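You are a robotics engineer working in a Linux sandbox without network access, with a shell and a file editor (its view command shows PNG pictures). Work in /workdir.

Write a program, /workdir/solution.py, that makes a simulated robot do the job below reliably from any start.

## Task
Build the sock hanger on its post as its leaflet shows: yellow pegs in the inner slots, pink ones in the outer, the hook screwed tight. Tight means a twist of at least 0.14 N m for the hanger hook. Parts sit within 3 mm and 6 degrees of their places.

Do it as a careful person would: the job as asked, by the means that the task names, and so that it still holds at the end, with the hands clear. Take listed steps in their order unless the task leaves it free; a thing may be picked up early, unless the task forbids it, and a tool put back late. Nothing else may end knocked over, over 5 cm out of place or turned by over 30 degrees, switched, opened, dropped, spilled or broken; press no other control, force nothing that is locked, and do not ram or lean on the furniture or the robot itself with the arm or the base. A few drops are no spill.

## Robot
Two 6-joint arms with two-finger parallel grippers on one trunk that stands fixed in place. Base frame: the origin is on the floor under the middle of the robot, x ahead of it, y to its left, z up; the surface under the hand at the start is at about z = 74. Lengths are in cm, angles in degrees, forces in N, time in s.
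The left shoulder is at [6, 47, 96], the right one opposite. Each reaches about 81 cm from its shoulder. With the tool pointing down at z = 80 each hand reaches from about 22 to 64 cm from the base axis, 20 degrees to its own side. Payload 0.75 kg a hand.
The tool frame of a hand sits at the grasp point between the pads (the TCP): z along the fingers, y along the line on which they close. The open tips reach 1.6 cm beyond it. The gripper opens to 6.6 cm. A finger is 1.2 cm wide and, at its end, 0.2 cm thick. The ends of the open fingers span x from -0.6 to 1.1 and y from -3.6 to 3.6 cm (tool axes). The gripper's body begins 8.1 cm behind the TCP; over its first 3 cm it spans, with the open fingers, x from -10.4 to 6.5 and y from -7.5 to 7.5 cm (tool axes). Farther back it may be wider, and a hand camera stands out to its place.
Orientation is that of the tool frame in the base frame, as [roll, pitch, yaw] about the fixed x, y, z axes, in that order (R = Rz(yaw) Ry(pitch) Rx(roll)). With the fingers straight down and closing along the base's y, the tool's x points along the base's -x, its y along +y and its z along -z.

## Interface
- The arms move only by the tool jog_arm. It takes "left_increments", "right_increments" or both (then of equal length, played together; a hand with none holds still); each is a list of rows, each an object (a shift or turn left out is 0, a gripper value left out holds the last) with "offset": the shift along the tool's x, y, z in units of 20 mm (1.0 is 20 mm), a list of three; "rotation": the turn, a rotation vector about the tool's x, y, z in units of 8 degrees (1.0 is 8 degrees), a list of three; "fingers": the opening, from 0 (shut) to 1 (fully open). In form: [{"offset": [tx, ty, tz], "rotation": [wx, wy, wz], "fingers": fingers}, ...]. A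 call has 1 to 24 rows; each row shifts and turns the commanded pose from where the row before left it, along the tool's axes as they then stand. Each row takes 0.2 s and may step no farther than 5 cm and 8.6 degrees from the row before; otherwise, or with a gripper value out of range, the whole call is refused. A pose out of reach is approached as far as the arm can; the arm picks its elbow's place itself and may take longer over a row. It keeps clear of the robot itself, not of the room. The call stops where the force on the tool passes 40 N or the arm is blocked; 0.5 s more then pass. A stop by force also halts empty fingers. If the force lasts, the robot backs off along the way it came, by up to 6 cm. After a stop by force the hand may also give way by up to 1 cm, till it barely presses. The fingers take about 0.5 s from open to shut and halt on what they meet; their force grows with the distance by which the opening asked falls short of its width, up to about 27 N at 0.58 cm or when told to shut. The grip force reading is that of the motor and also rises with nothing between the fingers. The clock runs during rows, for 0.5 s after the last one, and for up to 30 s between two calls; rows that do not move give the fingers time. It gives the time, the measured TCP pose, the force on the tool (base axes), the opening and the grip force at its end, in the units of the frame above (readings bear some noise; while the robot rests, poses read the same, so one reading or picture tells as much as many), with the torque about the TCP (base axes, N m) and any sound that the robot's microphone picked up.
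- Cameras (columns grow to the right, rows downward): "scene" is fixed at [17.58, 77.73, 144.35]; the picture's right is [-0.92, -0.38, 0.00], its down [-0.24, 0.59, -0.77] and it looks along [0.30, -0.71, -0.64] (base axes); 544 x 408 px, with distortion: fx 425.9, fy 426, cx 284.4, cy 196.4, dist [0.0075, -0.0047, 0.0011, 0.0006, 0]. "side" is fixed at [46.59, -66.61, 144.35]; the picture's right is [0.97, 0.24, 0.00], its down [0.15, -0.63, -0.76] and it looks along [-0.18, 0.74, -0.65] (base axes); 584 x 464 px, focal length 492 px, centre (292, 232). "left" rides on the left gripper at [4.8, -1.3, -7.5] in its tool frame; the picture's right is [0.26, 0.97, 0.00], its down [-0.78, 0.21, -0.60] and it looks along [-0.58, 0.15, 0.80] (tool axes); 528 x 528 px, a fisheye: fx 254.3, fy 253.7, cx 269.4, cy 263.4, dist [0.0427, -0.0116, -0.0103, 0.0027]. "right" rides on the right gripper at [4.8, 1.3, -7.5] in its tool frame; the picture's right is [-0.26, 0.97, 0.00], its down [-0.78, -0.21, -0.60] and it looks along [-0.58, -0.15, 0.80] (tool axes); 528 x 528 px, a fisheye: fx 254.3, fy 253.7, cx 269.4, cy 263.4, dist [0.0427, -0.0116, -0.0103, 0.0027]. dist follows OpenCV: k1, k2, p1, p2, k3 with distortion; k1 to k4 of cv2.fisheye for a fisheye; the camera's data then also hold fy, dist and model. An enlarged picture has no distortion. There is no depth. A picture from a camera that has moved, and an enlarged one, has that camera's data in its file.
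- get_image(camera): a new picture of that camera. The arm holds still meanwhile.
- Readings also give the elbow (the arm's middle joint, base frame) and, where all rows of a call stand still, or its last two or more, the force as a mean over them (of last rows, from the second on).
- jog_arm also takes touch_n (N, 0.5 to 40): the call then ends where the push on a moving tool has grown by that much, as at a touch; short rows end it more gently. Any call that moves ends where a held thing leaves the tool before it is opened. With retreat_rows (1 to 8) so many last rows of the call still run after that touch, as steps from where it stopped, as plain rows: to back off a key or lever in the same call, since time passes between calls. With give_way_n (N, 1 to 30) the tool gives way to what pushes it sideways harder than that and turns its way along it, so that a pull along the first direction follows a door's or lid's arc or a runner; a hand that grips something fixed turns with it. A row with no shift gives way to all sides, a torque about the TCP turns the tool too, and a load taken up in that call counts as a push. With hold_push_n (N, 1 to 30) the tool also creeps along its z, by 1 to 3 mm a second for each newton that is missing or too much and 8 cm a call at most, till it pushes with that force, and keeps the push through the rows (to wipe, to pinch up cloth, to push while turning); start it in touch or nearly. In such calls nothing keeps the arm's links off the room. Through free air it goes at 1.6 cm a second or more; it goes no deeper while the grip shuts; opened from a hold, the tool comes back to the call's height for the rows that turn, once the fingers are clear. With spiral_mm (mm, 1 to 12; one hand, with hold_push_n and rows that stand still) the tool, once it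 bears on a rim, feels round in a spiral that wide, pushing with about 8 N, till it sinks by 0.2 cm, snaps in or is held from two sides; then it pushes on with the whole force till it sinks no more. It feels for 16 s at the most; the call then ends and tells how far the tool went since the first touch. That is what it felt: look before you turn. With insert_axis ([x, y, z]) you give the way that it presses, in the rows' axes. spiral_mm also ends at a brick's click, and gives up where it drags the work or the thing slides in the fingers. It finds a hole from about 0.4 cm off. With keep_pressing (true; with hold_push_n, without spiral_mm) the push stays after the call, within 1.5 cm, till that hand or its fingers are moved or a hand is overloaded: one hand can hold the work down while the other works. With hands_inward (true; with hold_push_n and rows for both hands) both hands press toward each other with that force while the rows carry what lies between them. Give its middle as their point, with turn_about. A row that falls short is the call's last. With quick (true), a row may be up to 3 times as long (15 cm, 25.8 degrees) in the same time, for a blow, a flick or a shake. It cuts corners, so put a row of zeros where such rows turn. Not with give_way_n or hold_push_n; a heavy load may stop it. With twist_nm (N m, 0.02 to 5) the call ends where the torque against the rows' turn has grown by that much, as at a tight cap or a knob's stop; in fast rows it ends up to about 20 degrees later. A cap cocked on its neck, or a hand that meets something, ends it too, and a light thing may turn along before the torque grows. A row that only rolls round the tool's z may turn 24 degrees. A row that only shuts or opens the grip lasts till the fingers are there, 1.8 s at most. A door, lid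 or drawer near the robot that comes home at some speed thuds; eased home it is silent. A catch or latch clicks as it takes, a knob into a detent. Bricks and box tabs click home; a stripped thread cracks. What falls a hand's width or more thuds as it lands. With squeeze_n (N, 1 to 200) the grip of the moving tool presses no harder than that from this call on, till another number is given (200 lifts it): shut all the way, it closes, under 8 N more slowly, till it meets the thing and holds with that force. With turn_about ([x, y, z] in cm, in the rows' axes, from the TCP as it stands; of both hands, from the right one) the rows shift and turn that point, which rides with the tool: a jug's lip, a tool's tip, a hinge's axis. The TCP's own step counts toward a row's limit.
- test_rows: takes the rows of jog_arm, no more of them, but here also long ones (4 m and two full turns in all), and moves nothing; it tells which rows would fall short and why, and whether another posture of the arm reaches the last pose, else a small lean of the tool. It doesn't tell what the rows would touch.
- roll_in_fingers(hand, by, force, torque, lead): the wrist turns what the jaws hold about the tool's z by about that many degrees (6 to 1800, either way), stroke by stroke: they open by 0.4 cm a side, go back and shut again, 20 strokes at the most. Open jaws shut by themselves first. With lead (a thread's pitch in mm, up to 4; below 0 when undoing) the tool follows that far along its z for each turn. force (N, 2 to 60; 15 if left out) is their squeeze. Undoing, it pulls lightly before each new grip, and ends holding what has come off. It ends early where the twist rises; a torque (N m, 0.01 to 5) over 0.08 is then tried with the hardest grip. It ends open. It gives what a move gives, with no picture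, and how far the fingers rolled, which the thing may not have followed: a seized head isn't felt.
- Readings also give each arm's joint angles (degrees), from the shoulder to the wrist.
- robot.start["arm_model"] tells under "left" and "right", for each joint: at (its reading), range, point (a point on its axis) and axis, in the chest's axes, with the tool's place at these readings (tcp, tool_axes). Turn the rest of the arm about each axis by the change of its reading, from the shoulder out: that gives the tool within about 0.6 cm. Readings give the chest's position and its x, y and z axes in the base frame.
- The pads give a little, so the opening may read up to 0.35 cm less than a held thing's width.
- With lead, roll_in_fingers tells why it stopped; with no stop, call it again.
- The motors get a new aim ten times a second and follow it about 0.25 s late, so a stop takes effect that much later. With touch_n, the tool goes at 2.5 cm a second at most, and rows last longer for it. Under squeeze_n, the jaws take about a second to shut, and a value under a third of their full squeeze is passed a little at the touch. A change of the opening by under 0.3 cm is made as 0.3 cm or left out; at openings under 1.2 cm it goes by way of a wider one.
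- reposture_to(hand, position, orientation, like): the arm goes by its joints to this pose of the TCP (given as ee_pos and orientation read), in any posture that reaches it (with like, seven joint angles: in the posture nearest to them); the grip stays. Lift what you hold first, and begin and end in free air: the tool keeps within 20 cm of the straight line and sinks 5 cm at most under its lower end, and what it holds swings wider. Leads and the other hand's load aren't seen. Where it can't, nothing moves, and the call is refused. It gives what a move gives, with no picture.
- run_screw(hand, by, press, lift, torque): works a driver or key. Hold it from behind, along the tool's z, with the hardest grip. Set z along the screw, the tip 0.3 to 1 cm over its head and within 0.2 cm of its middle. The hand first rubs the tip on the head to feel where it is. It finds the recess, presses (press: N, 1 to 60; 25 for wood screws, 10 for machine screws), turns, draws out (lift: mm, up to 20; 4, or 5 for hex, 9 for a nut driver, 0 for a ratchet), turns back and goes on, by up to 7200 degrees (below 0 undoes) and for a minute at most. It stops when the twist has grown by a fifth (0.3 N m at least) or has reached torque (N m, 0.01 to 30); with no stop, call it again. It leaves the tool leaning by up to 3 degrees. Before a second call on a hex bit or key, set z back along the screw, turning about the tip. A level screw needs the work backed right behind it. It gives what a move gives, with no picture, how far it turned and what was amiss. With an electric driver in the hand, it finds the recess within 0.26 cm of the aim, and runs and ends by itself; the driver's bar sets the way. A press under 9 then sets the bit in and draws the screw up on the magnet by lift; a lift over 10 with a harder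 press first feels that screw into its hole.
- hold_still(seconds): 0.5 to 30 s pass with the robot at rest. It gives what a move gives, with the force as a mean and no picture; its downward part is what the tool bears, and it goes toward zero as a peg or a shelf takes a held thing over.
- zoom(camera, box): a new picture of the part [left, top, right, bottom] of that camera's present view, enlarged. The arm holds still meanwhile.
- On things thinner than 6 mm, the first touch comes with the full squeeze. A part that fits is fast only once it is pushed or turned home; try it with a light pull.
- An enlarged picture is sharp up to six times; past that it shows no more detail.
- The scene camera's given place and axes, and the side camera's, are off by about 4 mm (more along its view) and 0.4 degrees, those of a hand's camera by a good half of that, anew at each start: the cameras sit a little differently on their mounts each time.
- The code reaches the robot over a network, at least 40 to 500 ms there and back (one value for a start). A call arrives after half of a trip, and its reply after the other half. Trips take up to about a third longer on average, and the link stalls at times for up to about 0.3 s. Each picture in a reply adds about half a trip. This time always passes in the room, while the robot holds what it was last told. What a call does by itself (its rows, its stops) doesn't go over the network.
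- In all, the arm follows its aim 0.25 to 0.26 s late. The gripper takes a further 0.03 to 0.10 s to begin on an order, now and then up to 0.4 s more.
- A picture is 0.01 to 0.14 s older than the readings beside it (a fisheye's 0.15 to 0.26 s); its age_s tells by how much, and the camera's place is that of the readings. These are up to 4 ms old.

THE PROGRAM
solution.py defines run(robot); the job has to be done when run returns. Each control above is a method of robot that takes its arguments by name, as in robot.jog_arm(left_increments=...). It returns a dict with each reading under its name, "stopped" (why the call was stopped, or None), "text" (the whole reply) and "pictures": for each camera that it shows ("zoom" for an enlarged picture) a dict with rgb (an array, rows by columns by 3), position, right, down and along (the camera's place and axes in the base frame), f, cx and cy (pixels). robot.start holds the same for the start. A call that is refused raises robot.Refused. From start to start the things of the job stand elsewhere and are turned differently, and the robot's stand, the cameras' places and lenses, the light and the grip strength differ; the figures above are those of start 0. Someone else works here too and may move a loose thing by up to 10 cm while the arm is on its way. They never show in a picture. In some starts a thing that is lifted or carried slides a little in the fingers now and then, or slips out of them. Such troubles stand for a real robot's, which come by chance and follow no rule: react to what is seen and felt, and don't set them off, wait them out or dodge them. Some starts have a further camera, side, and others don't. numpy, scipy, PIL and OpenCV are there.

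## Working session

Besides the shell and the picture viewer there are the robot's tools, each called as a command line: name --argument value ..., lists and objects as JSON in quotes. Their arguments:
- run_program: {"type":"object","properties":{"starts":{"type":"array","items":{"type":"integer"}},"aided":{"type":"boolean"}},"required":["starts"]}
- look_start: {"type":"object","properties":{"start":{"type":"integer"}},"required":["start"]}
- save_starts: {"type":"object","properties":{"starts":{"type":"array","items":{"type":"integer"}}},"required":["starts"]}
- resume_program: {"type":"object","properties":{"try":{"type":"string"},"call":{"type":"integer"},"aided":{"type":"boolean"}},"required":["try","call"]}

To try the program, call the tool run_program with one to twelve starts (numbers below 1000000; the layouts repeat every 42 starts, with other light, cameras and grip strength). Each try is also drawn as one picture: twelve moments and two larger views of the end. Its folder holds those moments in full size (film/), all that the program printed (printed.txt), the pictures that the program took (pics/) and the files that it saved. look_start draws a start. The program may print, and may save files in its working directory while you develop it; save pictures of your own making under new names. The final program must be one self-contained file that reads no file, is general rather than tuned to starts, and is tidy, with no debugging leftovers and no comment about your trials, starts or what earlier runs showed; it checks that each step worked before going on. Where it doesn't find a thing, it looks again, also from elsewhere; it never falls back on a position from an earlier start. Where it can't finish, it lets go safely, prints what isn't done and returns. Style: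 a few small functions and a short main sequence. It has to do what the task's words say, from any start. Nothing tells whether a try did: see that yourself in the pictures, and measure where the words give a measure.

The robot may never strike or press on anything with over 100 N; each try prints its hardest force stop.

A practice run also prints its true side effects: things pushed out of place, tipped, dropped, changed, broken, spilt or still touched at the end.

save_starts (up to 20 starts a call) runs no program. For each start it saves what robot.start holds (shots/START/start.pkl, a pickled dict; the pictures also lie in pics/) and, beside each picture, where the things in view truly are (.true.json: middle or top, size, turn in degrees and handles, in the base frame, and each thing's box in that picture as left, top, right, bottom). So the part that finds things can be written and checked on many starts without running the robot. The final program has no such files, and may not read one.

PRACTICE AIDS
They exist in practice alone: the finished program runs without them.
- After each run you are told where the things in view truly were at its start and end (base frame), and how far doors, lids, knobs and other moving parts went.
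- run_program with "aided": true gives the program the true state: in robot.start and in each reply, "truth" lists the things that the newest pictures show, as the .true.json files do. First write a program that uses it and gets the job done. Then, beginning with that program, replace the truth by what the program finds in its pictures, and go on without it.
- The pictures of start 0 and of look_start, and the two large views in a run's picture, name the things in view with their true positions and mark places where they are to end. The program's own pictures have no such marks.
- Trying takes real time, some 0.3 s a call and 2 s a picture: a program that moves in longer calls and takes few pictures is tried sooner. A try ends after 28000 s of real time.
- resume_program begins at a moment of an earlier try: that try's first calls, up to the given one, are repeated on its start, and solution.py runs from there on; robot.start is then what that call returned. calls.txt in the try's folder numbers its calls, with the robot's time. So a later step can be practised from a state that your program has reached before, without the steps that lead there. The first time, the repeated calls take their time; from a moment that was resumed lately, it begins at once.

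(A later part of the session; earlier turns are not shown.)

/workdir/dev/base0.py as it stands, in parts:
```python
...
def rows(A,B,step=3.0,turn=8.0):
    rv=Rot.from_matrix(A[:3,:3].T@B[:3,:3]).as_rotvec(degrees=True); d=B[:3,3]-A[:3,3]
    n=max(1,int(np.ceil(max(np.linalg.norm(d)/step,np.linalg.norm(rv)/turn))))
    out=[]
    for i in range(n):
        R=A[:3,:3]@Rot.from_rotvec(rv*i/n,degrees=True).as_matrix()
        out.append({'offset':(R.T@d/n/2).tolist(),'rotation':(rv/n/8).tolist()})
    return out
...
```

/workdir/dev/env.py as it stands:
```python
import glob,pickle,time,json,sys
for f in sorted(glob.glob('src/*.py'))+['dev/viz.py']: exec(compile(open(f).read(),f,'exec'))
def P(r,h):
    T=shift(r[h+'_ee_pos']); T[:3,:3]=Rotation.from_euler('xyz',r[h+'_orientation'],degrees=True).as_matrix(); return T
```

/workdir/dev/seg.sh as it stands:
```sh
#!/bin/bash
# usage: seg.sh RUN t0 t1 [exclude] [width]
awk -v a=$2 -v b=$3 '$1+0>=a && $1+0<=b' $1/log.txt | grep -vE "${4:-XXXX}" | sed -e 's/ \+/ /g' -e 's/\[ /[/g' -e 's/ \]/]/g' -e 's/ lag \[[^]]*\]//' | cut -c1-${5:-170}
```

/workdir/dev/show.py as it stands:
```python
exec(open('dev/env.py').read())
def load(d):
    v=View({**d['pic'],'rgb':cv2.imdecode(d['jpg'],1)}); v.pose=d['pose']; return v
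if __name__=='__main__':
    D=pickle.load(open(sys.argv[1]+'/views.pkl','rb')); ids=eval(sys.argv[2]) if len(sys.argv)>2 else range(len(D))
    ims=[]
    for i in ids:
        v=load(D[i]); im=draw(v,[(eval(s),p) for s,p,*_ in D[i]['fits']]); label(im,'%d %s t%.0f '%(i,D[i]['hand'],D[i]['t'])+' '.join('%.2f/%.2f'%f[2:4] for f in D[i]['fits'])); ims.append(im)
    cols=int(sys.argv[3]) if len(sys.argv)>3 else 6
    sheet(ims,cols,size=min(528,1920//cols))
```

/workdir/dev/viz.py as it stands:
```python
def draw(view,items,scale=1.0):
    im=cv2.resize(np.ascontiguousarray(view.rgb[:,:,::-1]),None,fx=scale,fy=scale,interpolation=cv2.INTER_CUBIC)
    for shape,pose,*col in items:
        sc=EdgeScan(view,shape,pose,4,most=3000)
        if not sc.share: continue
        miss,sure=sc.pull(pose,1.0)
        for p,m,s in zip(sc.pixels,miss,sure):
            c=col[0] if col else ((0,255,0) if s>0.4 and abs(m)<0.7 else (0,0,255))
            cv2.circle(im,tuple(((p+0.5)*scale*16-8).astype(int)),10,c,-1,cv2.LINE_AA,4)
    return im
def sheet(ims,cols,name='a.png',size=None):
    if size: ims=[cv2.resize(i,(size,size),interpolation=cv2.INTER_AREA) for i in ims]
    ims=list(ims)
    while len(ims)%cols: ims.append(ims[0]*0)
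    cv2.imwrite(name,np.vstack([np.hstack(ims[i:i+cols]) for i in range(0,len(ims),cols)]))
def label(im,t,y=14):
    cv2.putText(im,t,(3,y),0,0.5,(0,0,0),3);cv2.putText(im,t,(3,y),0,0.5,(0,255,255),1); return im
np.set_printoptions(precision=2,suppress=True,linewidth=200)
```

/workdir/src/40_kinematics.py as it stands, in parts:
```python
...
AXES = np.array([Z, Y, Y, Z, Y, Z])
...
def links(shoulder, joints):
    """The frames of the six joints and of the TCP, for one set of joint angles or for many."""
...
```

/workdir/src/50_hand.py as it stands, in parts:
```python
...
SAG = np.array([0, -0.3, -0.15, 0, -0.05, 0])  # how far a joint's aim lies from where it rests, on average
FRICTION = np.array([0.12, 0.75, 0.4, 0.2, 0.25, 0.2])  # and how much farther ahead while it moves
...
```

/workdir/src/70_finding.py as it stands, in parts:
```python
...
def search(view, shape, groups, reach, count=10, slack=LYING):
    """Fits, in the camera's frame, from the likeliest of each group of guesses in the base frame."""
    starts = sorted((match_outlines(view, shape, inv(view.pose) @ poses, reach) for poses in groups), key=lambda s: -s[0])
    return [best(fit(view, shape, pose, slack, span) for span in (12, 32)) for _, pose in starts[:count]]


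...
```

```bash
cd /workdir; python - <<'EOF'
import re,glob
for f in sorted(glob.glob('runs/03[89]_*/log.txt')):
    L=open(f).read().split('\n'); out=[]; cur=[]; on=False
    for l in L:
        if m:=re.search(r'LOOK (\d+)',l): vid=m[1]; cur=[]
        if m:=re.search(r'locate HOOK n \d+ m (\S+)',l): cur.append(float(m[1]))
        if 'STEP stroke' in l: out.append('%s:%.2f%s'%(vid,max(cur),'*'*(len(cur)>1)))
    print(f[5:17],' '.join(out))
EOF
python dev/show.py runs/039_start57 "(143,147,148)" 3
```

```text
038_start105 
038_start13/ 146:0.70 147:0.69 148:0.68 149:0.69 150:0.67 151:0.68 152:0.67
038_start14/ 146:0.72 147:0.69 148:0.68 149:0.69 150:0.68 151:0.70 152:0.68 153:0.73
038_start15/ 206:0.73* 207:0.68 208:0.69 209:0.68 210:0.67 211:0.67 212:0.67
038_start16/ 143:0.71 144:0.69 145:0.73 146:0.67 147:0.72 148:0.67 149:0.73
038_start18/ 164:0.71 165:0.69 166:0.70 167:0.71 168:0.70 169:0.69 170:0.66
038_start22/ 144:0.70 145:0.68 146:0.72 147:0.71 148:0.73 149:0.73 150:0.74
038_start35/ 154:0.67 155:0.67 156:0.67 157:0.67* 158:0.68 159:0.68 160:0.69
038_start38/ 
038_start42/ 142:0.68 143:0.69 144:0.71 145:0.67 146:0.67 147:0.69 148:0.71
039_start19/ 122:0.72 123:0.69 124:0.67 125:0.69 126:0.68 127:0.67 128:0.64* 129:0.72
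039_start20/ 141:0.78 142:0.69 143:0.74 144:0.74 145:0.74 146:0.73 147:0.74
039_start23/ 151:0.71 152:0.64* 153:0.68 154:0.66 155:0.65* 156:0.68 157:0.66* 158:0.67* 159:0.68
039_start25/ 172:0.80 173:0.74 174:0.77 175:0.73 176:0.77 177:0.75 178:0.78
039_start27/ 131:0.70* 132:0.71 133:0.72 134:0.71 135:0.71 136:0.71 137:0.72
039_start55/ 155:0.69 156:0.71 157:0.70 158:0.70 159:0.66* 160:0.69 161:0.67 162:0.67*
039_start56/ 155:0.73 156:0.67 157:0.66 158:0.64* 159:0.70 160:0.62* 161:0.72 162:0.72 163:0.69 164:0.71
039_start57/ 147:0.56* 148:0.54* 149:0.55* 150:0.55* 151:0.56* 152:0.55* 153:0.57* 154:0.56*
039_start64/ 148:0.74 149:0.72 150:0.70 151:0.72 152:0.69 153:0.70 154:0.70
039_start80/ 150:0.73 151:0.72 152:0.73 153:0.72 154:0.73 155:0.72 156:0.66 157:0.67
```

View /workdir/a.png

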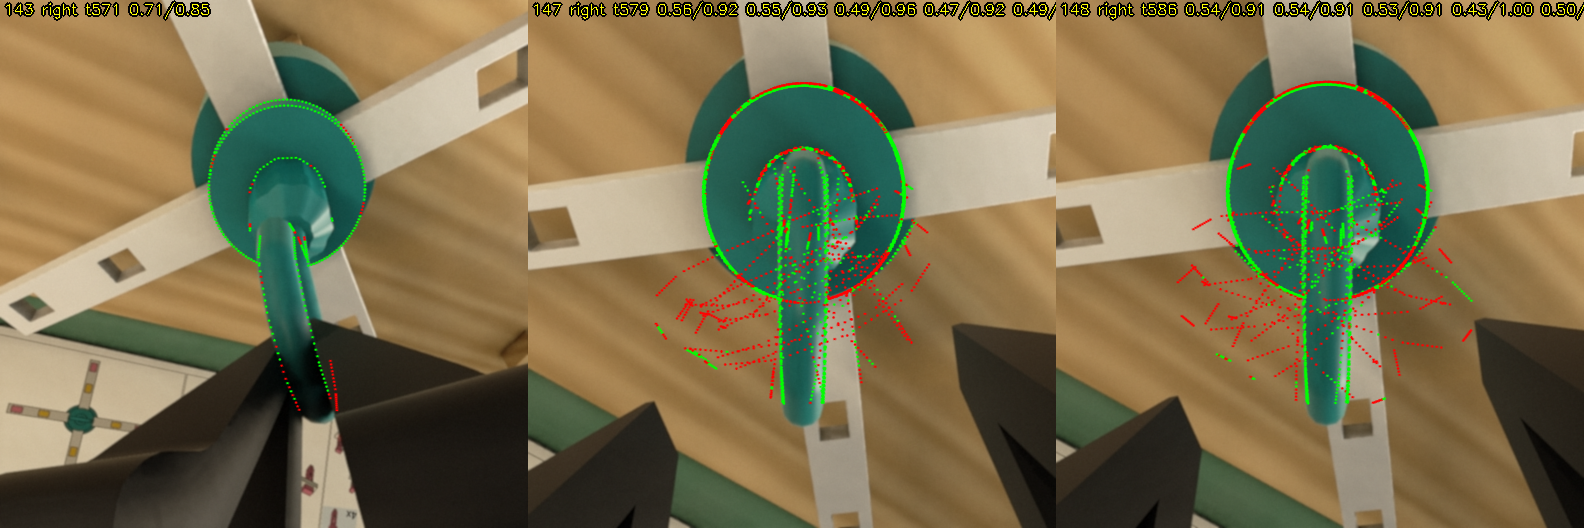

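```bash
cd /workdir; grep -B1 -A0 "REJECTED" runs/039_start{19,27,80,55}/log.txt | grep -A1 LOOK | grep -B1 "PEGS" | grep -v "^--" | paste - - | sed -e 's/runs.039_start//g; s/.log.txt.//g; s/ \+/ /g' | cut -c1-170; python dev/show.py runs/039_start20 "(233,235,236,239,241,242)" 3
```

```text
19 946.3 LOOK 194 right call 561	19 946.3 locate PEGS['pink'] n 27 m 0.64 s 1.00 mid [ 45.49 -25.06 78.88] moved [-0.42 -0.11 -0.18] [-0.2 -0.1 -0.5] REJECTED
191024.6 LOOK 221 right call 618	191024.6 locate PEGS['pink'] n 27 m 0.51 s 1.00 mid [ 53.6 -40.09 78.67] moved [-1.05 0.75 -0.39] [-0. 0. 0.7] REJECTED
191168.9 LOOK 272 right call 721	191168.9 locate PEGS['pink'] n 27 m 0.54 s 1.00 mid [ 53.6 -40.08 78.73] moved [ 0.02 0.02 -0.33] [-0.2 -0.4 0.1] REJECTED
271174.7 LOOK 233 right call 636	271174.7 locate PEGS['pink'] n 27 m 0.58 s 1.00 mid [ 44.36 -14.93 78.77] moved [-0.15 -0.61 -0.28] [ 1.1 -0.1 -0.2] REJECTED
271192.6 LOOK 236 right call 644	271192.6 locate PEGS['pink'] n 27 m 0.56 s 1.00 mid [ 43.87 -14.92 79.64] moved [-0.35 -0.01 0.59] [-0.4 0.1 0. ] REJECTED
271375.0 LOOK 292 right call 758	271375.0 locate PEGS['pink'] n 27 m 0.60 s 1.00 mid [ 52.26 -30.03 78.86] moved [-0.58 0.44 -0.19] [-0. -0.1 1.1] REJECTED
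801152.8 LOOK 247 right call 708	801152.8 locate PEGS['pink'] n 27 m 0.55 s 1.00 mid [ 44.75 -34.28 78.96] moved [-0.1 0.02 0.21] [-0.2 -0. -0.6] REJECTED
801209.5 LOOK 269 right call 750	801209.5 locate PEGS['pink'] n 27 m 0.49 s 1.00 mid [ 52.74 -39.29 79.04] moved [-0.46 0.4 -0.14] [-0. -0.4 0.3] REJECTED
801224.0 LOOK 272 right call 758	801224.0 locate PEGS['pink'] n 27 m 0.62 s 1.00 mid [ 52.77 -39.31 79.04] moved [ 0.12 0.09 -0.14] [ 0.2 -0.9 0.3] REJECTED
801239.0 LOOK 275 right call 766	801239.0 locate PEGS['pink'] n 27 m 0.64 s 1.00 mid [ 44.58 -24.28 79.02] moved [-0.1 -0.26 -0.16] [ 0.1 -0.4 -1. ] REJECTED
801322.2 LOOK 302 right call 824	801322.2 locate PEGS['pink'] n 27 m 0.63 s 1.00 mid [ 52.61 -29.2 79. ] moved [-0.84 -0.02 -0.18] [-0.1 -0. -0. ] REJECTED
55 994.8 LOOK 193 right call 575	55 994.8 locate PEGS['yellow'] n 27 m 0.64 s 1.00 mid [ 53.16 -40.28 78.78] moved [ 0.06 -0.07 -0.24] [-0.2 0.3 0.9] REJECTED
551268.2 LOOK 261 right call 754	551268.2 locate PEGS['pink'] n 27 m 0.43 s 1.00 mid [ 45.32 -29.55 78.57] moved [ 0.09 0.14 -0.45] [ 0.1 -0.1 -0.1] REJECTED
551283.4 LOOK 264 right call 762	551283.4 locate PEGS['pink'] n 27 m 0.64 s 1.00 mid [ 53.2 -35.3 78.85] moved [-0.62 -0.14 -0.17] [ 0. -0.1 -2.7] REJECTED
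```

View /workdir/a.png

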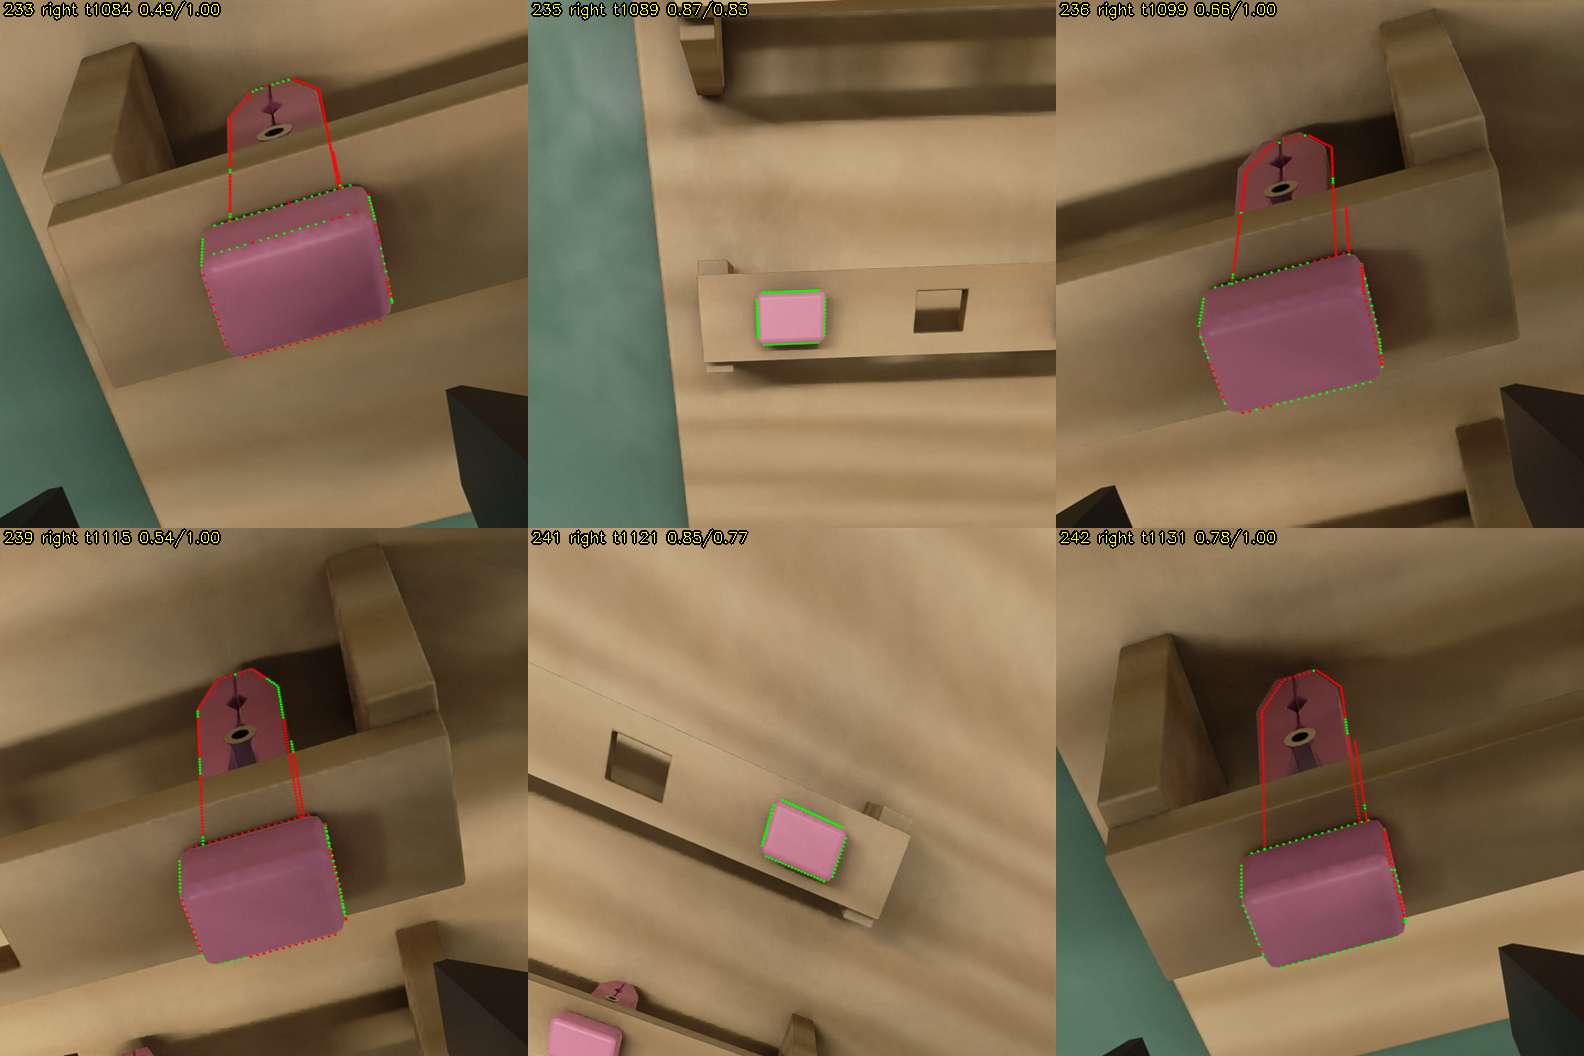

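```bash
cd /workdir; cat > dev/y8.py <<'EOF'
# lag as a function of posture and direction
exec(open('dev/env.py').read())
import re
np.set_printoptions(precision=2,suppress=True,linewidth=200)
ALL=[]
for f in sorted(glob.glob('runs/03[89]_*/log.txt')):
    prev={}; rows=[]
    for l in open(f):
        m=re.match(r'\s*[\d.]+ ([lr]) (\d+)\s+q \[(.*?)\] p \[(.*?)\] err \[(.*?)\] lag \[(.*?)\] F \[(.*?)\].* w ([\d.]+) *$',l)
        if not m: continue
        q,p,e,lag=[np.array(m[k].split(),float) for k in (3,4,5,6)]; F=np.array(m[7].split(','),float)
        if m[1] in prev and int(m[2])>3 and abs(lag).max()<5 and p[2]>88: rows.append((m[1]=='l',*q,*(q-prev[m[1]]),*lag,*e))
        prev[m[1]]=q
    R=np.array(rows); q,dq,lag=R[:,1:7],R[:,7:13],R[:,13:19]
    fr=links(np.zeros(3),q); com=0.5*(fr[5][:,:3,3]+fr[6][:,:3,3])
    out=[]
    for j in (1,2,4):
        ax=fr[j][:,:3,:3]@AXES[j]; arm=np.cross(com-fr[j][:,:3,3],-Z); t=(arm*ax).sum(1)/50
        k=abs(dq[:,j])>3; s=np.sign(dq[k,j]); A=np.column_stack([np.ones(k.sum()),t[k],s,s*abs(t[k])])
        c=np.linalg.lstsq(A,lag[k,j],rcond=None)[0]; out.append('%s %.2f'%(c,np.std(lag[k,j]-A@c))); ALL.append((j,A,lag[k,j]))
    print(f[5:17],len(R),*out)
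for j in (1,2,4):
    A=np.vstack([a for k,a,_ in ALL if k==j]); y=np.concatenate([a for k,_,a in ALL if k==j]); c=np.linalg.lstsq(A,y,rcond=None)[0]
    print(j,c,np.std(y-A@c),'now',np.sqrt(np.mean((y-SAG[j]-FRICTION[j]*A[:,2])**2)),'t range',np.percentile(A[:,1],[2,50,98]))
EOF
python dev/y8.py
```

```text
038_start105 319 [ 0.64 -1.43 -0.04  0.79] 0.36 [-2.92  4.85 -0.09  0.56] 0.51 [-0.01 -3.18  0.22  0.86] 0.34
038_start13/ 321 [ 0.86 -1.49  0.46  0.26] 0.75 [-0.09 -0.12  0.04  0.38] 0.76 [-0.19 -1.35  0.15  1.36] 0.57
038_start14/ 338 [ 2.06 -2.35  0.82  0.08] 0.60 [-4.52  6.97 -0.89  2.14] 1.05 [-0.05 -1.4   0.18  0.23] 0.75
038_start15/ 300 [ 1.22 -1.63  0.19  0.59] 0.51 [ 0.26 -0.47 -0.22  0.75] 0.82 [-0.14 -0.15  0.21 -0.23] 0.51
038_start16/ 236 [ 0.73 -1.07 -0.02  0.8 ] 0.34 [ 0.47 -0.64 -0.06  0.67] 0.75 [-0.18 -1.78  0.26 -0.72] 0.46
038_start18/ 236 [ 1.47 -1.85  0.56  0.17] 0.39 [ 0.35 -0.81 -0.02  0.49] 0.69 [ 0.02  0.93  0.22 -0.17] 0.44
038_start22/ 271 [ 1.19 -1.57  0.01  0.75] 0.45 [-0.32  0.46 -0.19  0.61] 0.89 [ 0.06 -1.01  0.23  0.08] 0.61
038_start35/ 225 [ 1.48 -2.18  0.46  0.41] 0.39 [-1.15  2.01 -0.72  1.57] 0.53 [-0.1  -1.46  0.22 -0.23] 0.36
038_start38/ 47 [ 1.06 -1.55  0.03  0.69] 0.39 [ 1.33 -2.17 -0.67  1.49] 0.68 [-0.21  2.29  0.28  1.84] 0.46
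038_start42/ 216 [ 0.68 -1.08  0.07  0.67] 0.43 [ 0.59 -1.02  0.61 -0.47] 0.61 [-0.04  0.39  0.26 -1.07] 0.39
039_start19/ 197 [ 1.4  -1.63 -0.09  0.87] 0.47 [-0.16  0.    0.44 -0.21] 0.71 [-0.14 -0.26  0.26 -1.44] 0.46
039_start20/ 221 [ 0.68 -1.14 -0.37  1.12] 0.27 [-0.56  0.79  0.01  0.43] 0.40 [-0.15 -0.93  0.26 -0.76] 0.40
039_start23/ 209 [ 1.45 -1.78  0.31  0.5 ] 0.26 [ 0.22 -1.01  0.86 -0.76] 0.43 [0.08 1.56 0.25 1.01] 0.34
039_start25/ 229 [ 0.97 -1.8   0.09  0.71] 0.48 [-0.87  1.08  1.18 -1.32] 0.64 [-0.1  -2.    0.26 -0.33] 0.45
039_start27/ 202 [ 1.46 -2.07  0.27  0.57] 0.36 [-2.64  4.58  1.29 -1.49] 0.79 [-0.16 -2.08  0.17  0.42] 0.51
039_start55/ 292 [ 0.97 -1.33  0.05  0.74] 0.33 [ 0.97 -1.61 -0.06  0.55] 0.51 [-0.08  0.7   0.14  2.08] 0.37
039_start56/ 230 [ 2.12 -2.69  0.8   0.15] 0.36 [-4.19  6.9   0.27 -0.01] 0.59 [-0.11 -2.21  0.18 -0.27] 0.40
039_start57/ 84 [ 0.56 -0.95 -0.05  0.69] 0.36 [ 2.37 -4.13 -1.58  2.98] 0.55 [-0.05 -0.07  0.19 -0.21] 0.31
039_start64/ 233 [ 1.57 -2.26  0.44  0.39] 0.34 [ 1.39 -2.03 -0.98  1.89] 0.62 [-0.14 -1.12  0.18 -0.3 ] 0.42
039_start80/ 243 [ 1.03 -1.35  0.27  0.54] 0.39 [-1.77  2.63  0.8  -0.59] 0.68 [-0.04 -0.66  0.3  -0.42] 0.47
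1 [ 1.22 -1.72  0.29  0.51] 0.48475750671102874 now 0.6545927146733201 t range [0.52 0.99 1.26]
2 [-0.57  0.85  0.12  0.29] 0.7323910188662359 now 0.7503570781173794 t range [0.48 0.61 0.74]
4 [-0.08 -0.91  0.22 -0.  ] 0.4927117017677278 now 0.4994764956341061 t range [-0.14  0.02  0.14]
```

```bash
cd /workdir; dev/seg.sh runs/039_start55 1085 1260 "^ *[0-9.]+ [lr] |LOOK|locate|FIT|YAW|TEXT" 330;  dev/seg.sh runs/039_start55 1400 1660 "^ *[0-9.]+ [lr] |LOOK|locate|FIT|YAW|TEXT" 330; dev/seg.sh runs/039_start80 1000 1150 "^ *[0-9.]+ [lr] |LOOK|FIT|YAW|TEXT" 330
```

```text
1100.0 STEP hand_over None cpu 1.8
1100.0 STEP choose PEGS['yellow'] [34.9 -10. 92.2] | l tip[0.3 -0. -2.4] z[1. 0. -0.1] x[-0.1 0. -1.] w1.0 > r tip[-0.4 0. -4.3] z[-1. 0. -0.] x[-0. 0. 1.] w1.0 > l tip[0. -0.4 0.1] z[0. -0.6 -0.8] x[0. 0.8 -0.6] w2.2 | cost 4.2 seat [51.4 -3.8 83.2] entry [0. 1. 0.] cpu 0.7
1131.3 STEP hand_over None cpu 2.1
1131.3 STEP choose PEGS['yellow'] [43.4 1. 103.9] | r tip[-0.1 0.2 -4.7] z[-1. 0.1 -0.] x[-0. -0. 1.] w1.0 > l tip[0. -0.4 0.1] z[0. -0.6 -0.8] x[0. 0.8 -0.6] w2.2 | cost 4.1 seat [51.4 -3.8 83.2] entry [0. 1. 0.] cpu 0.4
1158.1 STEP hand_over None cpu 1.7
1158.1 STEP choose PEGS['yellow'] [35.3 -19.5 93.3] | l tip[-0. -0.3 0.1] z[0. -0.6 -0.8] x[0. 0.8 -0.6] w2.2 | cost 4.1 seat [51.4 -3.8 83.2] entry [0. 1. 0.] cpu 0.3
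1184.7 STEP enter True cpu 1.7
1187.6 STEP push True cpu 0.8
1192.9 STEP inspect 0.07916436328671139 cpu 1.5
1192.9 STEP insert None cpu 5.9
1192.9 STEP truth [('hanger arm', [50.6, -2.8, 84.0], 0), ('yellow peg', [50.4, -3.1, 83.2], 0)]
1192.9 CHECKPOINT 706 yellow peg
1192.9 STEP choose PEGS['pink'] [45.1 -40.3 79.] | r tip[0. 0. 0.5] z[0. 0.3 -1.] x[0. -1. -0.3] w2.2 | cost 0.1 seat [54.9 -18.9 83.] entry [-0. -1. -0.] cpu 6.3
1218.4 STEP pick_up None cpu 1.2
1218.4 STEP choose PEGS['pink'] [45.3 -40.4 86.7] | r tip[-0. 0. 0.5] z[0. 0.3 -1.] x[-0. -1. -0.3] w2.2 | cost 0.2 seat [54.9 -18.9 83.] entry [-0. -1. -0.] cpu 2.0
1241.8 STEP enter True cpu 2.3
1244.7 STEP push True cpu 0.8
1254.2 STEP straighten None cpu 2.9
1258.9 STEP inspect 0.009845398285418305 cpu 1.4
1258.9 STEP insert None cpu 9.2
1258.9 STEP truth [('pink peg', [54.4, -18.5, 83.2], 0)]
1258.9 CHECKPOINT 751 pink peg
1258.9 STEP choose PEGS['pink'] [45.2 -29.7 79.] | r tip[0. -0. 0.4] z[0. -0.1 -1.] x[0. 1. -0.1] w2.2 | cost 4.0 seat [36.2 -18.5 83.] entry [-0. -1. -0.] cpu 4.3
1404.1 STEP enter True cpu 1.5
1407.0 STEP push True cpu 0.7
1423.4 STEP straighten None cpu 4.2
1428.0 STEP inspect -0.07967148423028725 cpu 1.3
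1428.0 STEP insert None cpu 9.4
1428.0 STEP truth [('pink peg', [35.9, 0.4, 83.2], 0)]
1428.0 CHECKPOINT 872 pink peg
1428.0 STEP choose PEGS['pink'] [53.7 -45.8 79.] | r tip[0. 0. 0.6] z[-0.5 0. -0.9] x[0.9 0. -0.5] w1.4 | cost 4.1 seat [55.1 0.4 82.8] entry [-0. -1. -0.] cpu 1.0
1449.2 STEP pick_up None cpu 1.1
1449.2 STEP choose PEGS['pink'] [52.9 -45.6 86.2] | r tip[-0.3 -0.1 0.6] z[-0.5 -0. -0.9] x[0.9 0. -0.5] w1.4 > l tip[0.4 0. -2.4] z[1. 0. -0.] x[-0. 0. -1.] w1.0 > r tip[-0.4 0. -4.3] z[-1. 0. -0.] x[-0. 0. 1.] w1.0 > l tip[0. 0.4 0.1] z[0. 0.6 -0.8] x[0. -0.8 -0.6] w2.2 | cost 4.1 seat [55.1 0.4 82.8] entry [-0. -1. -0.] cpu 2
1484.5 STEP hand_over None cpu 1.9
1484.5 STEP choose PEGS['pink'] [42.7 10.4 92.7] | l tip[0.6 -0. -2.3] z[1. 0. 0.] x[0. -0. -1.] w1.0 > r tip[-0.4 0. -4.3] z[-1. 0. -0.] x[-0. 0. 1.] w1.0 > l tip[0. 0.4 0.1] z[0. 0.6 -0.8] x[0. -0.8 -0.6] w2.2 | cost 4.0 seat [55.1 0.4 82.8] entry [-0. -1. -0.] cpu 0.7
1512.0 STEP hand_over None cpu 1.4
1512.0 STEP choose PEGS['pink'] [34.9 1.1 104.7] | r tip[-0.2 0. -4.5] z[-1. -0. 0.] x[0. -0. 1.] w1.0 > l tip[0. 0.4 0.1] z[0. 0.6 -0.8] x[0. -0.8 -0.6] w2.2 | cost 4.1 seat [55.1 0.4 82.8] entry [-0. -1. -0.] cpu 0.3
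1539.2 STEP hand_over None cpu 1.6
1539.2 STEP choose PEGS['pink'] [34.8 0.6 92.3] | l tip[0. 0.3 0.2] z[-0. 0.6 -0.8] x[0. -0.8 -0.6] w2.2 | cost 4.1 seat [55.1 0.4 82.8] entry [-0. -1. -0.] cpu 0.2
1542.5 STEP insert TROUBLE the left hand was stopped: stopped in row 8 (left hand): the held thing left the tool; the commanded pose is now the measured one
1546.9 IDENT 334 PEGS['pink'] m 0.77 s 0.96 [42.79 8.91 75.44] tilt 84 OK true (array([0.79, -0.39, -0.36]), 86) cpu 0.9
1546.9 STEP survey None cpu 1.7
1546.9 STEP recover None cpu 1.7
1546.9 STEP choose PEGS['pink'] [42.8 8.9 76.] | l tip[0.4 0. 0.5] z[1. 0. -0.3] x[0.3 0. 1.] w1.4 > r tip[-0.4 0. -2.4] z[-1. 0. -0.] x[0. 0. -1.] w1.0 > l tip[0. 0.4 0.1] z[0. 0.6 -0.8] x[0. -0.8 -0.6] w2.2 | cost 4.2 seat [55.1 0.4 82.8] entry [-0. -1. -0.] cpu 2.5
1570.2 STEP pick_up None cpu 1.3
1570.2 STEP choose PEGS['pink'] [42.5 8.6 79.6] | l tip[0. 0.1 0.7] z[1. -0. -0.2] x[0.2 -0. 1.] w1.4 > r tip[-0.4 0. -2.4] z[-1. 0. -0.] x[0. 0. -1.] w1.0 > l tip[0. -0.4 0.1] z[0. -0.6 -0.8] x[0. 0.8 -0.6] w2.2 | cost 4.1 seat [55.1 0.4 82.8] entry [0. 1. 0.] cpu 0.7
1604.9 STEP hand_over None cpu 1.6
1604.9 STEP choose PEGS['pink'] [43.6 1.2 104.6] | r tip[-0.5 -0. -2.3] z[-1. 0. -0.] x[0. -0. -1.] w1.0 > l tip[0. 0.4 0.1] z[0. 0.6 -0.8] x[0. -0.8 -0.6] w2.2 | cost 4.0 seat [55.1 0.4 82.8] entry [-0. -1. -0.] cpu 0.3
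1626.4 STEP hand_over None cpu 1.7
1626.4 STEP choose PEGS['pink'] [34.8 10.5 92.3] | l tip[-0. 0.4 0.2] z[0. 0.6 -0.8] x[0. -0.8 -0.6] w2.2 | cost 4.2 seat [55.1 0.4 82.8] entry [-0. -1. -0.] cpu 0.3
1645.4 STEP enter True cpu 1.6
1648.4 STEP push True cpu 0.7
1000.7 locate ARM n 15 m 0.77 s 0.66 mid [38.69 2.34 84.15] moved [0.06 0.06 -0.08] [0.1 -0. 1.9] 
1000.7 STEP inspect -0.1948381051835808 cpu 1.2
1000.7 STEP insert None cpu 5.2
1000.7 STEP truth [('hanger arm', [39.2, 1.6, 84.0], 0), ('yellow peg', [39.4, 1.3, 83.2], 0)]
1000.7 CHECKPOINT 619 yellow peg
1000.7 STEP choose PEGS['yellow'] [44.7 -39.5 79.2] | r tip[0. -0.1 0.6] z[0. 0.9 -0.4] x[0. 0.4 0.9] w2.2 > l tip[0. -0.1 -2.5] z[0. -0.7 -0.7] x[0. 0.7 -0.7] w1.5 | cost 4.2 seat [50.3 2.4 83.4] entry [-0. -1. -0.] cpu 2.1
1012.8 locate PEGS['yellow'] n 15 m 0.73 s 1.00 mid [44.67 -39.19 79.11] moved [-0.05 0.36 -0.07] [0.3 -0.3 0.2] 
1015.0 locate PEGS['yellow'] n 15 m 0.77 s 1.00 mid [44.8 -39.2 79.1] moved [0.12 -0.01 -0.01] [0.4 0.4 0.1] 
1021.9 locate PEGS['yellow'] n 15 m 0.83 s 0.78 mid [44.58 -39.57 86.71] moved [-0.03 -0.11 -0.06] [-0.5 0.2 -0.1] 
1021.9 STEP pick_up None cpu 0.8
1021.9 STEP choose PEGS['yellow'] [44.5 -39.5 86.7] | r tip[0. 0. 0.8] z[-0. 0.9 -0.4] x[0. 0.4 0.9] w2.2 > l tip[0. -0.4 -2.7] z[0. -0.8 -0.6] x[0. 0.6 -0.8] w1.5 | cost 4.1 seat [50.3 2.4 83.4] entry [-0. -1. -0.] cpu 1.5
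1034.8 locate PEGS['yellow'] n 15 m 0.78 s 0.77 mid [33.99 -13.1 92.65] moved [-0.19 0.27 -0.03] [2.1 2.7 1.4] 
1041.2 locate PEGS['yellow'] n 15 m 0.75 s 0.91 mid [34.36 -13.19 93.01] moved [0.43 -0.08 0.48] [3. 4.6 0.4] 
1047.6 locate PEGS['yellow'] n 15 m 0.81 s 0.90 mid [34.3 -13.08 93.] moved [-0.06 0.1 -0.01] [-2.6 -4.9 0.2] 
1059.4 locate PEGS['yellow'] n 15 m 0.71 s 0.69 mid [34.27 -13.21 93.18] moved [0.09 -0.06 -0.02] [0.9 2.6 1.1] 
1059.4 STEP hand_over None cpu 1.7
1075.8 STEP put_down None cpu 0.2
1075.8 STEP choose TROUBLE no yellow peg can be brought to its place
1081.7 IDENT 229 PEGS['yellow'] m 0.83 s 0.83 [44.27 14.6 75.62] tilt 86 OK true (array([-0.43, 0.7 , 0.12]), 88) cpu 1.1
1081.7 STEP survey None cpu 2.0
1081.7 STEP recover None cpu 2.0
1081.7 STEP choose PEGS['yellow'] [44.3 14.6 75.8] | l tip[0. 0.1 0.7] z[0. -0.7 -0.7] x[0. 0.7 -0.7] w2.2 | cost 4.0 seat [50.3 2.4 83.4] entry [-0. -1. -0.] cpu 0.9
1090.1 locate PEGS['yellow'] n 15 m 0.82 s 1.00 mid [44.17 14.59 75.47] moved [-0.1 -0.01 -0.36] [-1. 2.4 0.2] 
1090.1 STEP pick_up TROUBLE there is no room to take the yellow peg this way
1090.1 STEP survey None cpu 0.0
1090.1 STEP recover None cpu 0.0
1090.1 STEP choose PEGS['yellow'] [44.2 14.6 75.5] | l tip[0. 0.1 0.7] z[0. -0.8 -0.6] x[0. 0.6 -0.8] w2.2 | cost 4.0 seat [50.3 2.4 83.4] entry [-0. -1. -0.] cpu 0.8
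1094.7 locate PEGS['yellow'] n 15 m 0.78 s 1.00 mid [44.19 14.6 75.46] moved [0.01 0.02 -0.01] [0.3 0.6 0.] 
1099.6 locate PEGS['yellow'] n 15 m 0.78 s 1.00 mid [44.19 14.64 75.46] moved [0. 0.04 -0.] [-1.5 -1.5 -0.] 
1104.7 locate PEGS['yellow'] n 15 m 0.83 s 0.82 mid [44.14 14.79 79.32] moved [0.03 0.12 0.08] [0.3 0.9 -0.] 
1104.7 STEP pick_up None cpu 1.0
1104.7 STEP choose PEGS['yellow'] [44.2 14.8 79.3] | l tip[0. -0. 0.6] z[-0. -0.8 -0.6] x[0. 0.6 -0.8] w2.2 | cost 4.2 seat [50.3 2.4 83.4] entry [-0. -1. -0.] cpu 0.4
1111.2 locate PEGS['yellow'] n 15 m 0.79 s 0.85 mid [50.36 2.62 92.16] moved [0.02 -0.01 0.06] [-0.2 -0.3 0.6] 
1111.2 locate ARM n 15 m 0.81 s 0.82 mid [50.53 2.73 84.06] moved [-0.05 0.12 -0.12] [0.4 0.3 1.9] 
1115.7 locate PEGS['yellow'] n 15 m 0.80 s 0.86 mid [50.6 2.1 89.75] moved [0.01 0.01 0.05] [0.1 0.1 0.2] 
1115.7 locate ARM n 15 m 0.78 s 0.77 mid [50.53 2.72 84.07] moved [-0. -0.01 0.01] [0.4 0.3 1.8] 
1120.4 locate PEGS['yellow'] n 15 m 0.76 s 0.82 mid [50.96 1.72 88.3] moved [0.01 -0.01 0.09] [-0. -0. 0.4] 
1120.4 locate ARM n 15 m 0.75 s 0.73 mid [50.81 2.45 84.09] moved [0.28 -0.27 0.02] [0.5 0.1 -0.8] 
1125.8 locate PEGS['yellow'] n 15 m 0.79 s 0.71 mid [50.52 1.98 87.4] moved [0.01 -0.01 0.05] [-0.1 0.1 0.2] 
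1125.8 locate ARM n 15 m 0.73 s 0.70 mid [50.93 2.24 84.1] moved [0.12 -0.21 0.01] [0.3 0.1 -1.7] 
1125.8 STEP enter True cpu 1.7
1128.6 locate PEGS['yellow'] n 15 m 0.79 s 0.71 mid [50.49 1.86 86.79] moved [-0.02 -0.03 0.05] [-0.2 -0.1 0.2] 
1128.6 locate ARM n 15 m 0.71 s 0.70 mid [50.83 2.15 84.1] moved [-0.1 -0.09 0.] [0.3 0. -1.6] 
1128.6 STEP push True cpu 0.9
1133.7 locate ARM n 15 m 0.71 s 0.66 mid [50.92 2.2 84.05] moved [0.09 0.05 -0.04] [0.5 0.1 -1.6] 
1133.7 STEP inspect -0.06370469179456428 cpu 1.6
1133.7 STEP insert None cpu 6.1
1133.7 STEP truth [('hanger arm', [51.2, 1.5, 84.0], 0), ('yellow peg', [51.0, 1.4, 83.2], 0)]
1133.7 CHECKPOINT 701 yellow peg
1133.7 STEP choose PEGS['pink'] [44.7 -34.4 79.2] | r tip[0. -0. 0.5] z[0. -0.3 -1.] x[0. 1. -0.3] w2.2 | cost 0.1 seat [53.9 -13. 83.2] entry [0. 1. 0.] cpu 6.5
1149.2 locate PEGS['pink'] n 15 m 0.74 s 1.00 mid [44.85 -34.3 78.75] moved [0.15 0.09 -0.43] [-0.1 0.1 -0.3] 
```

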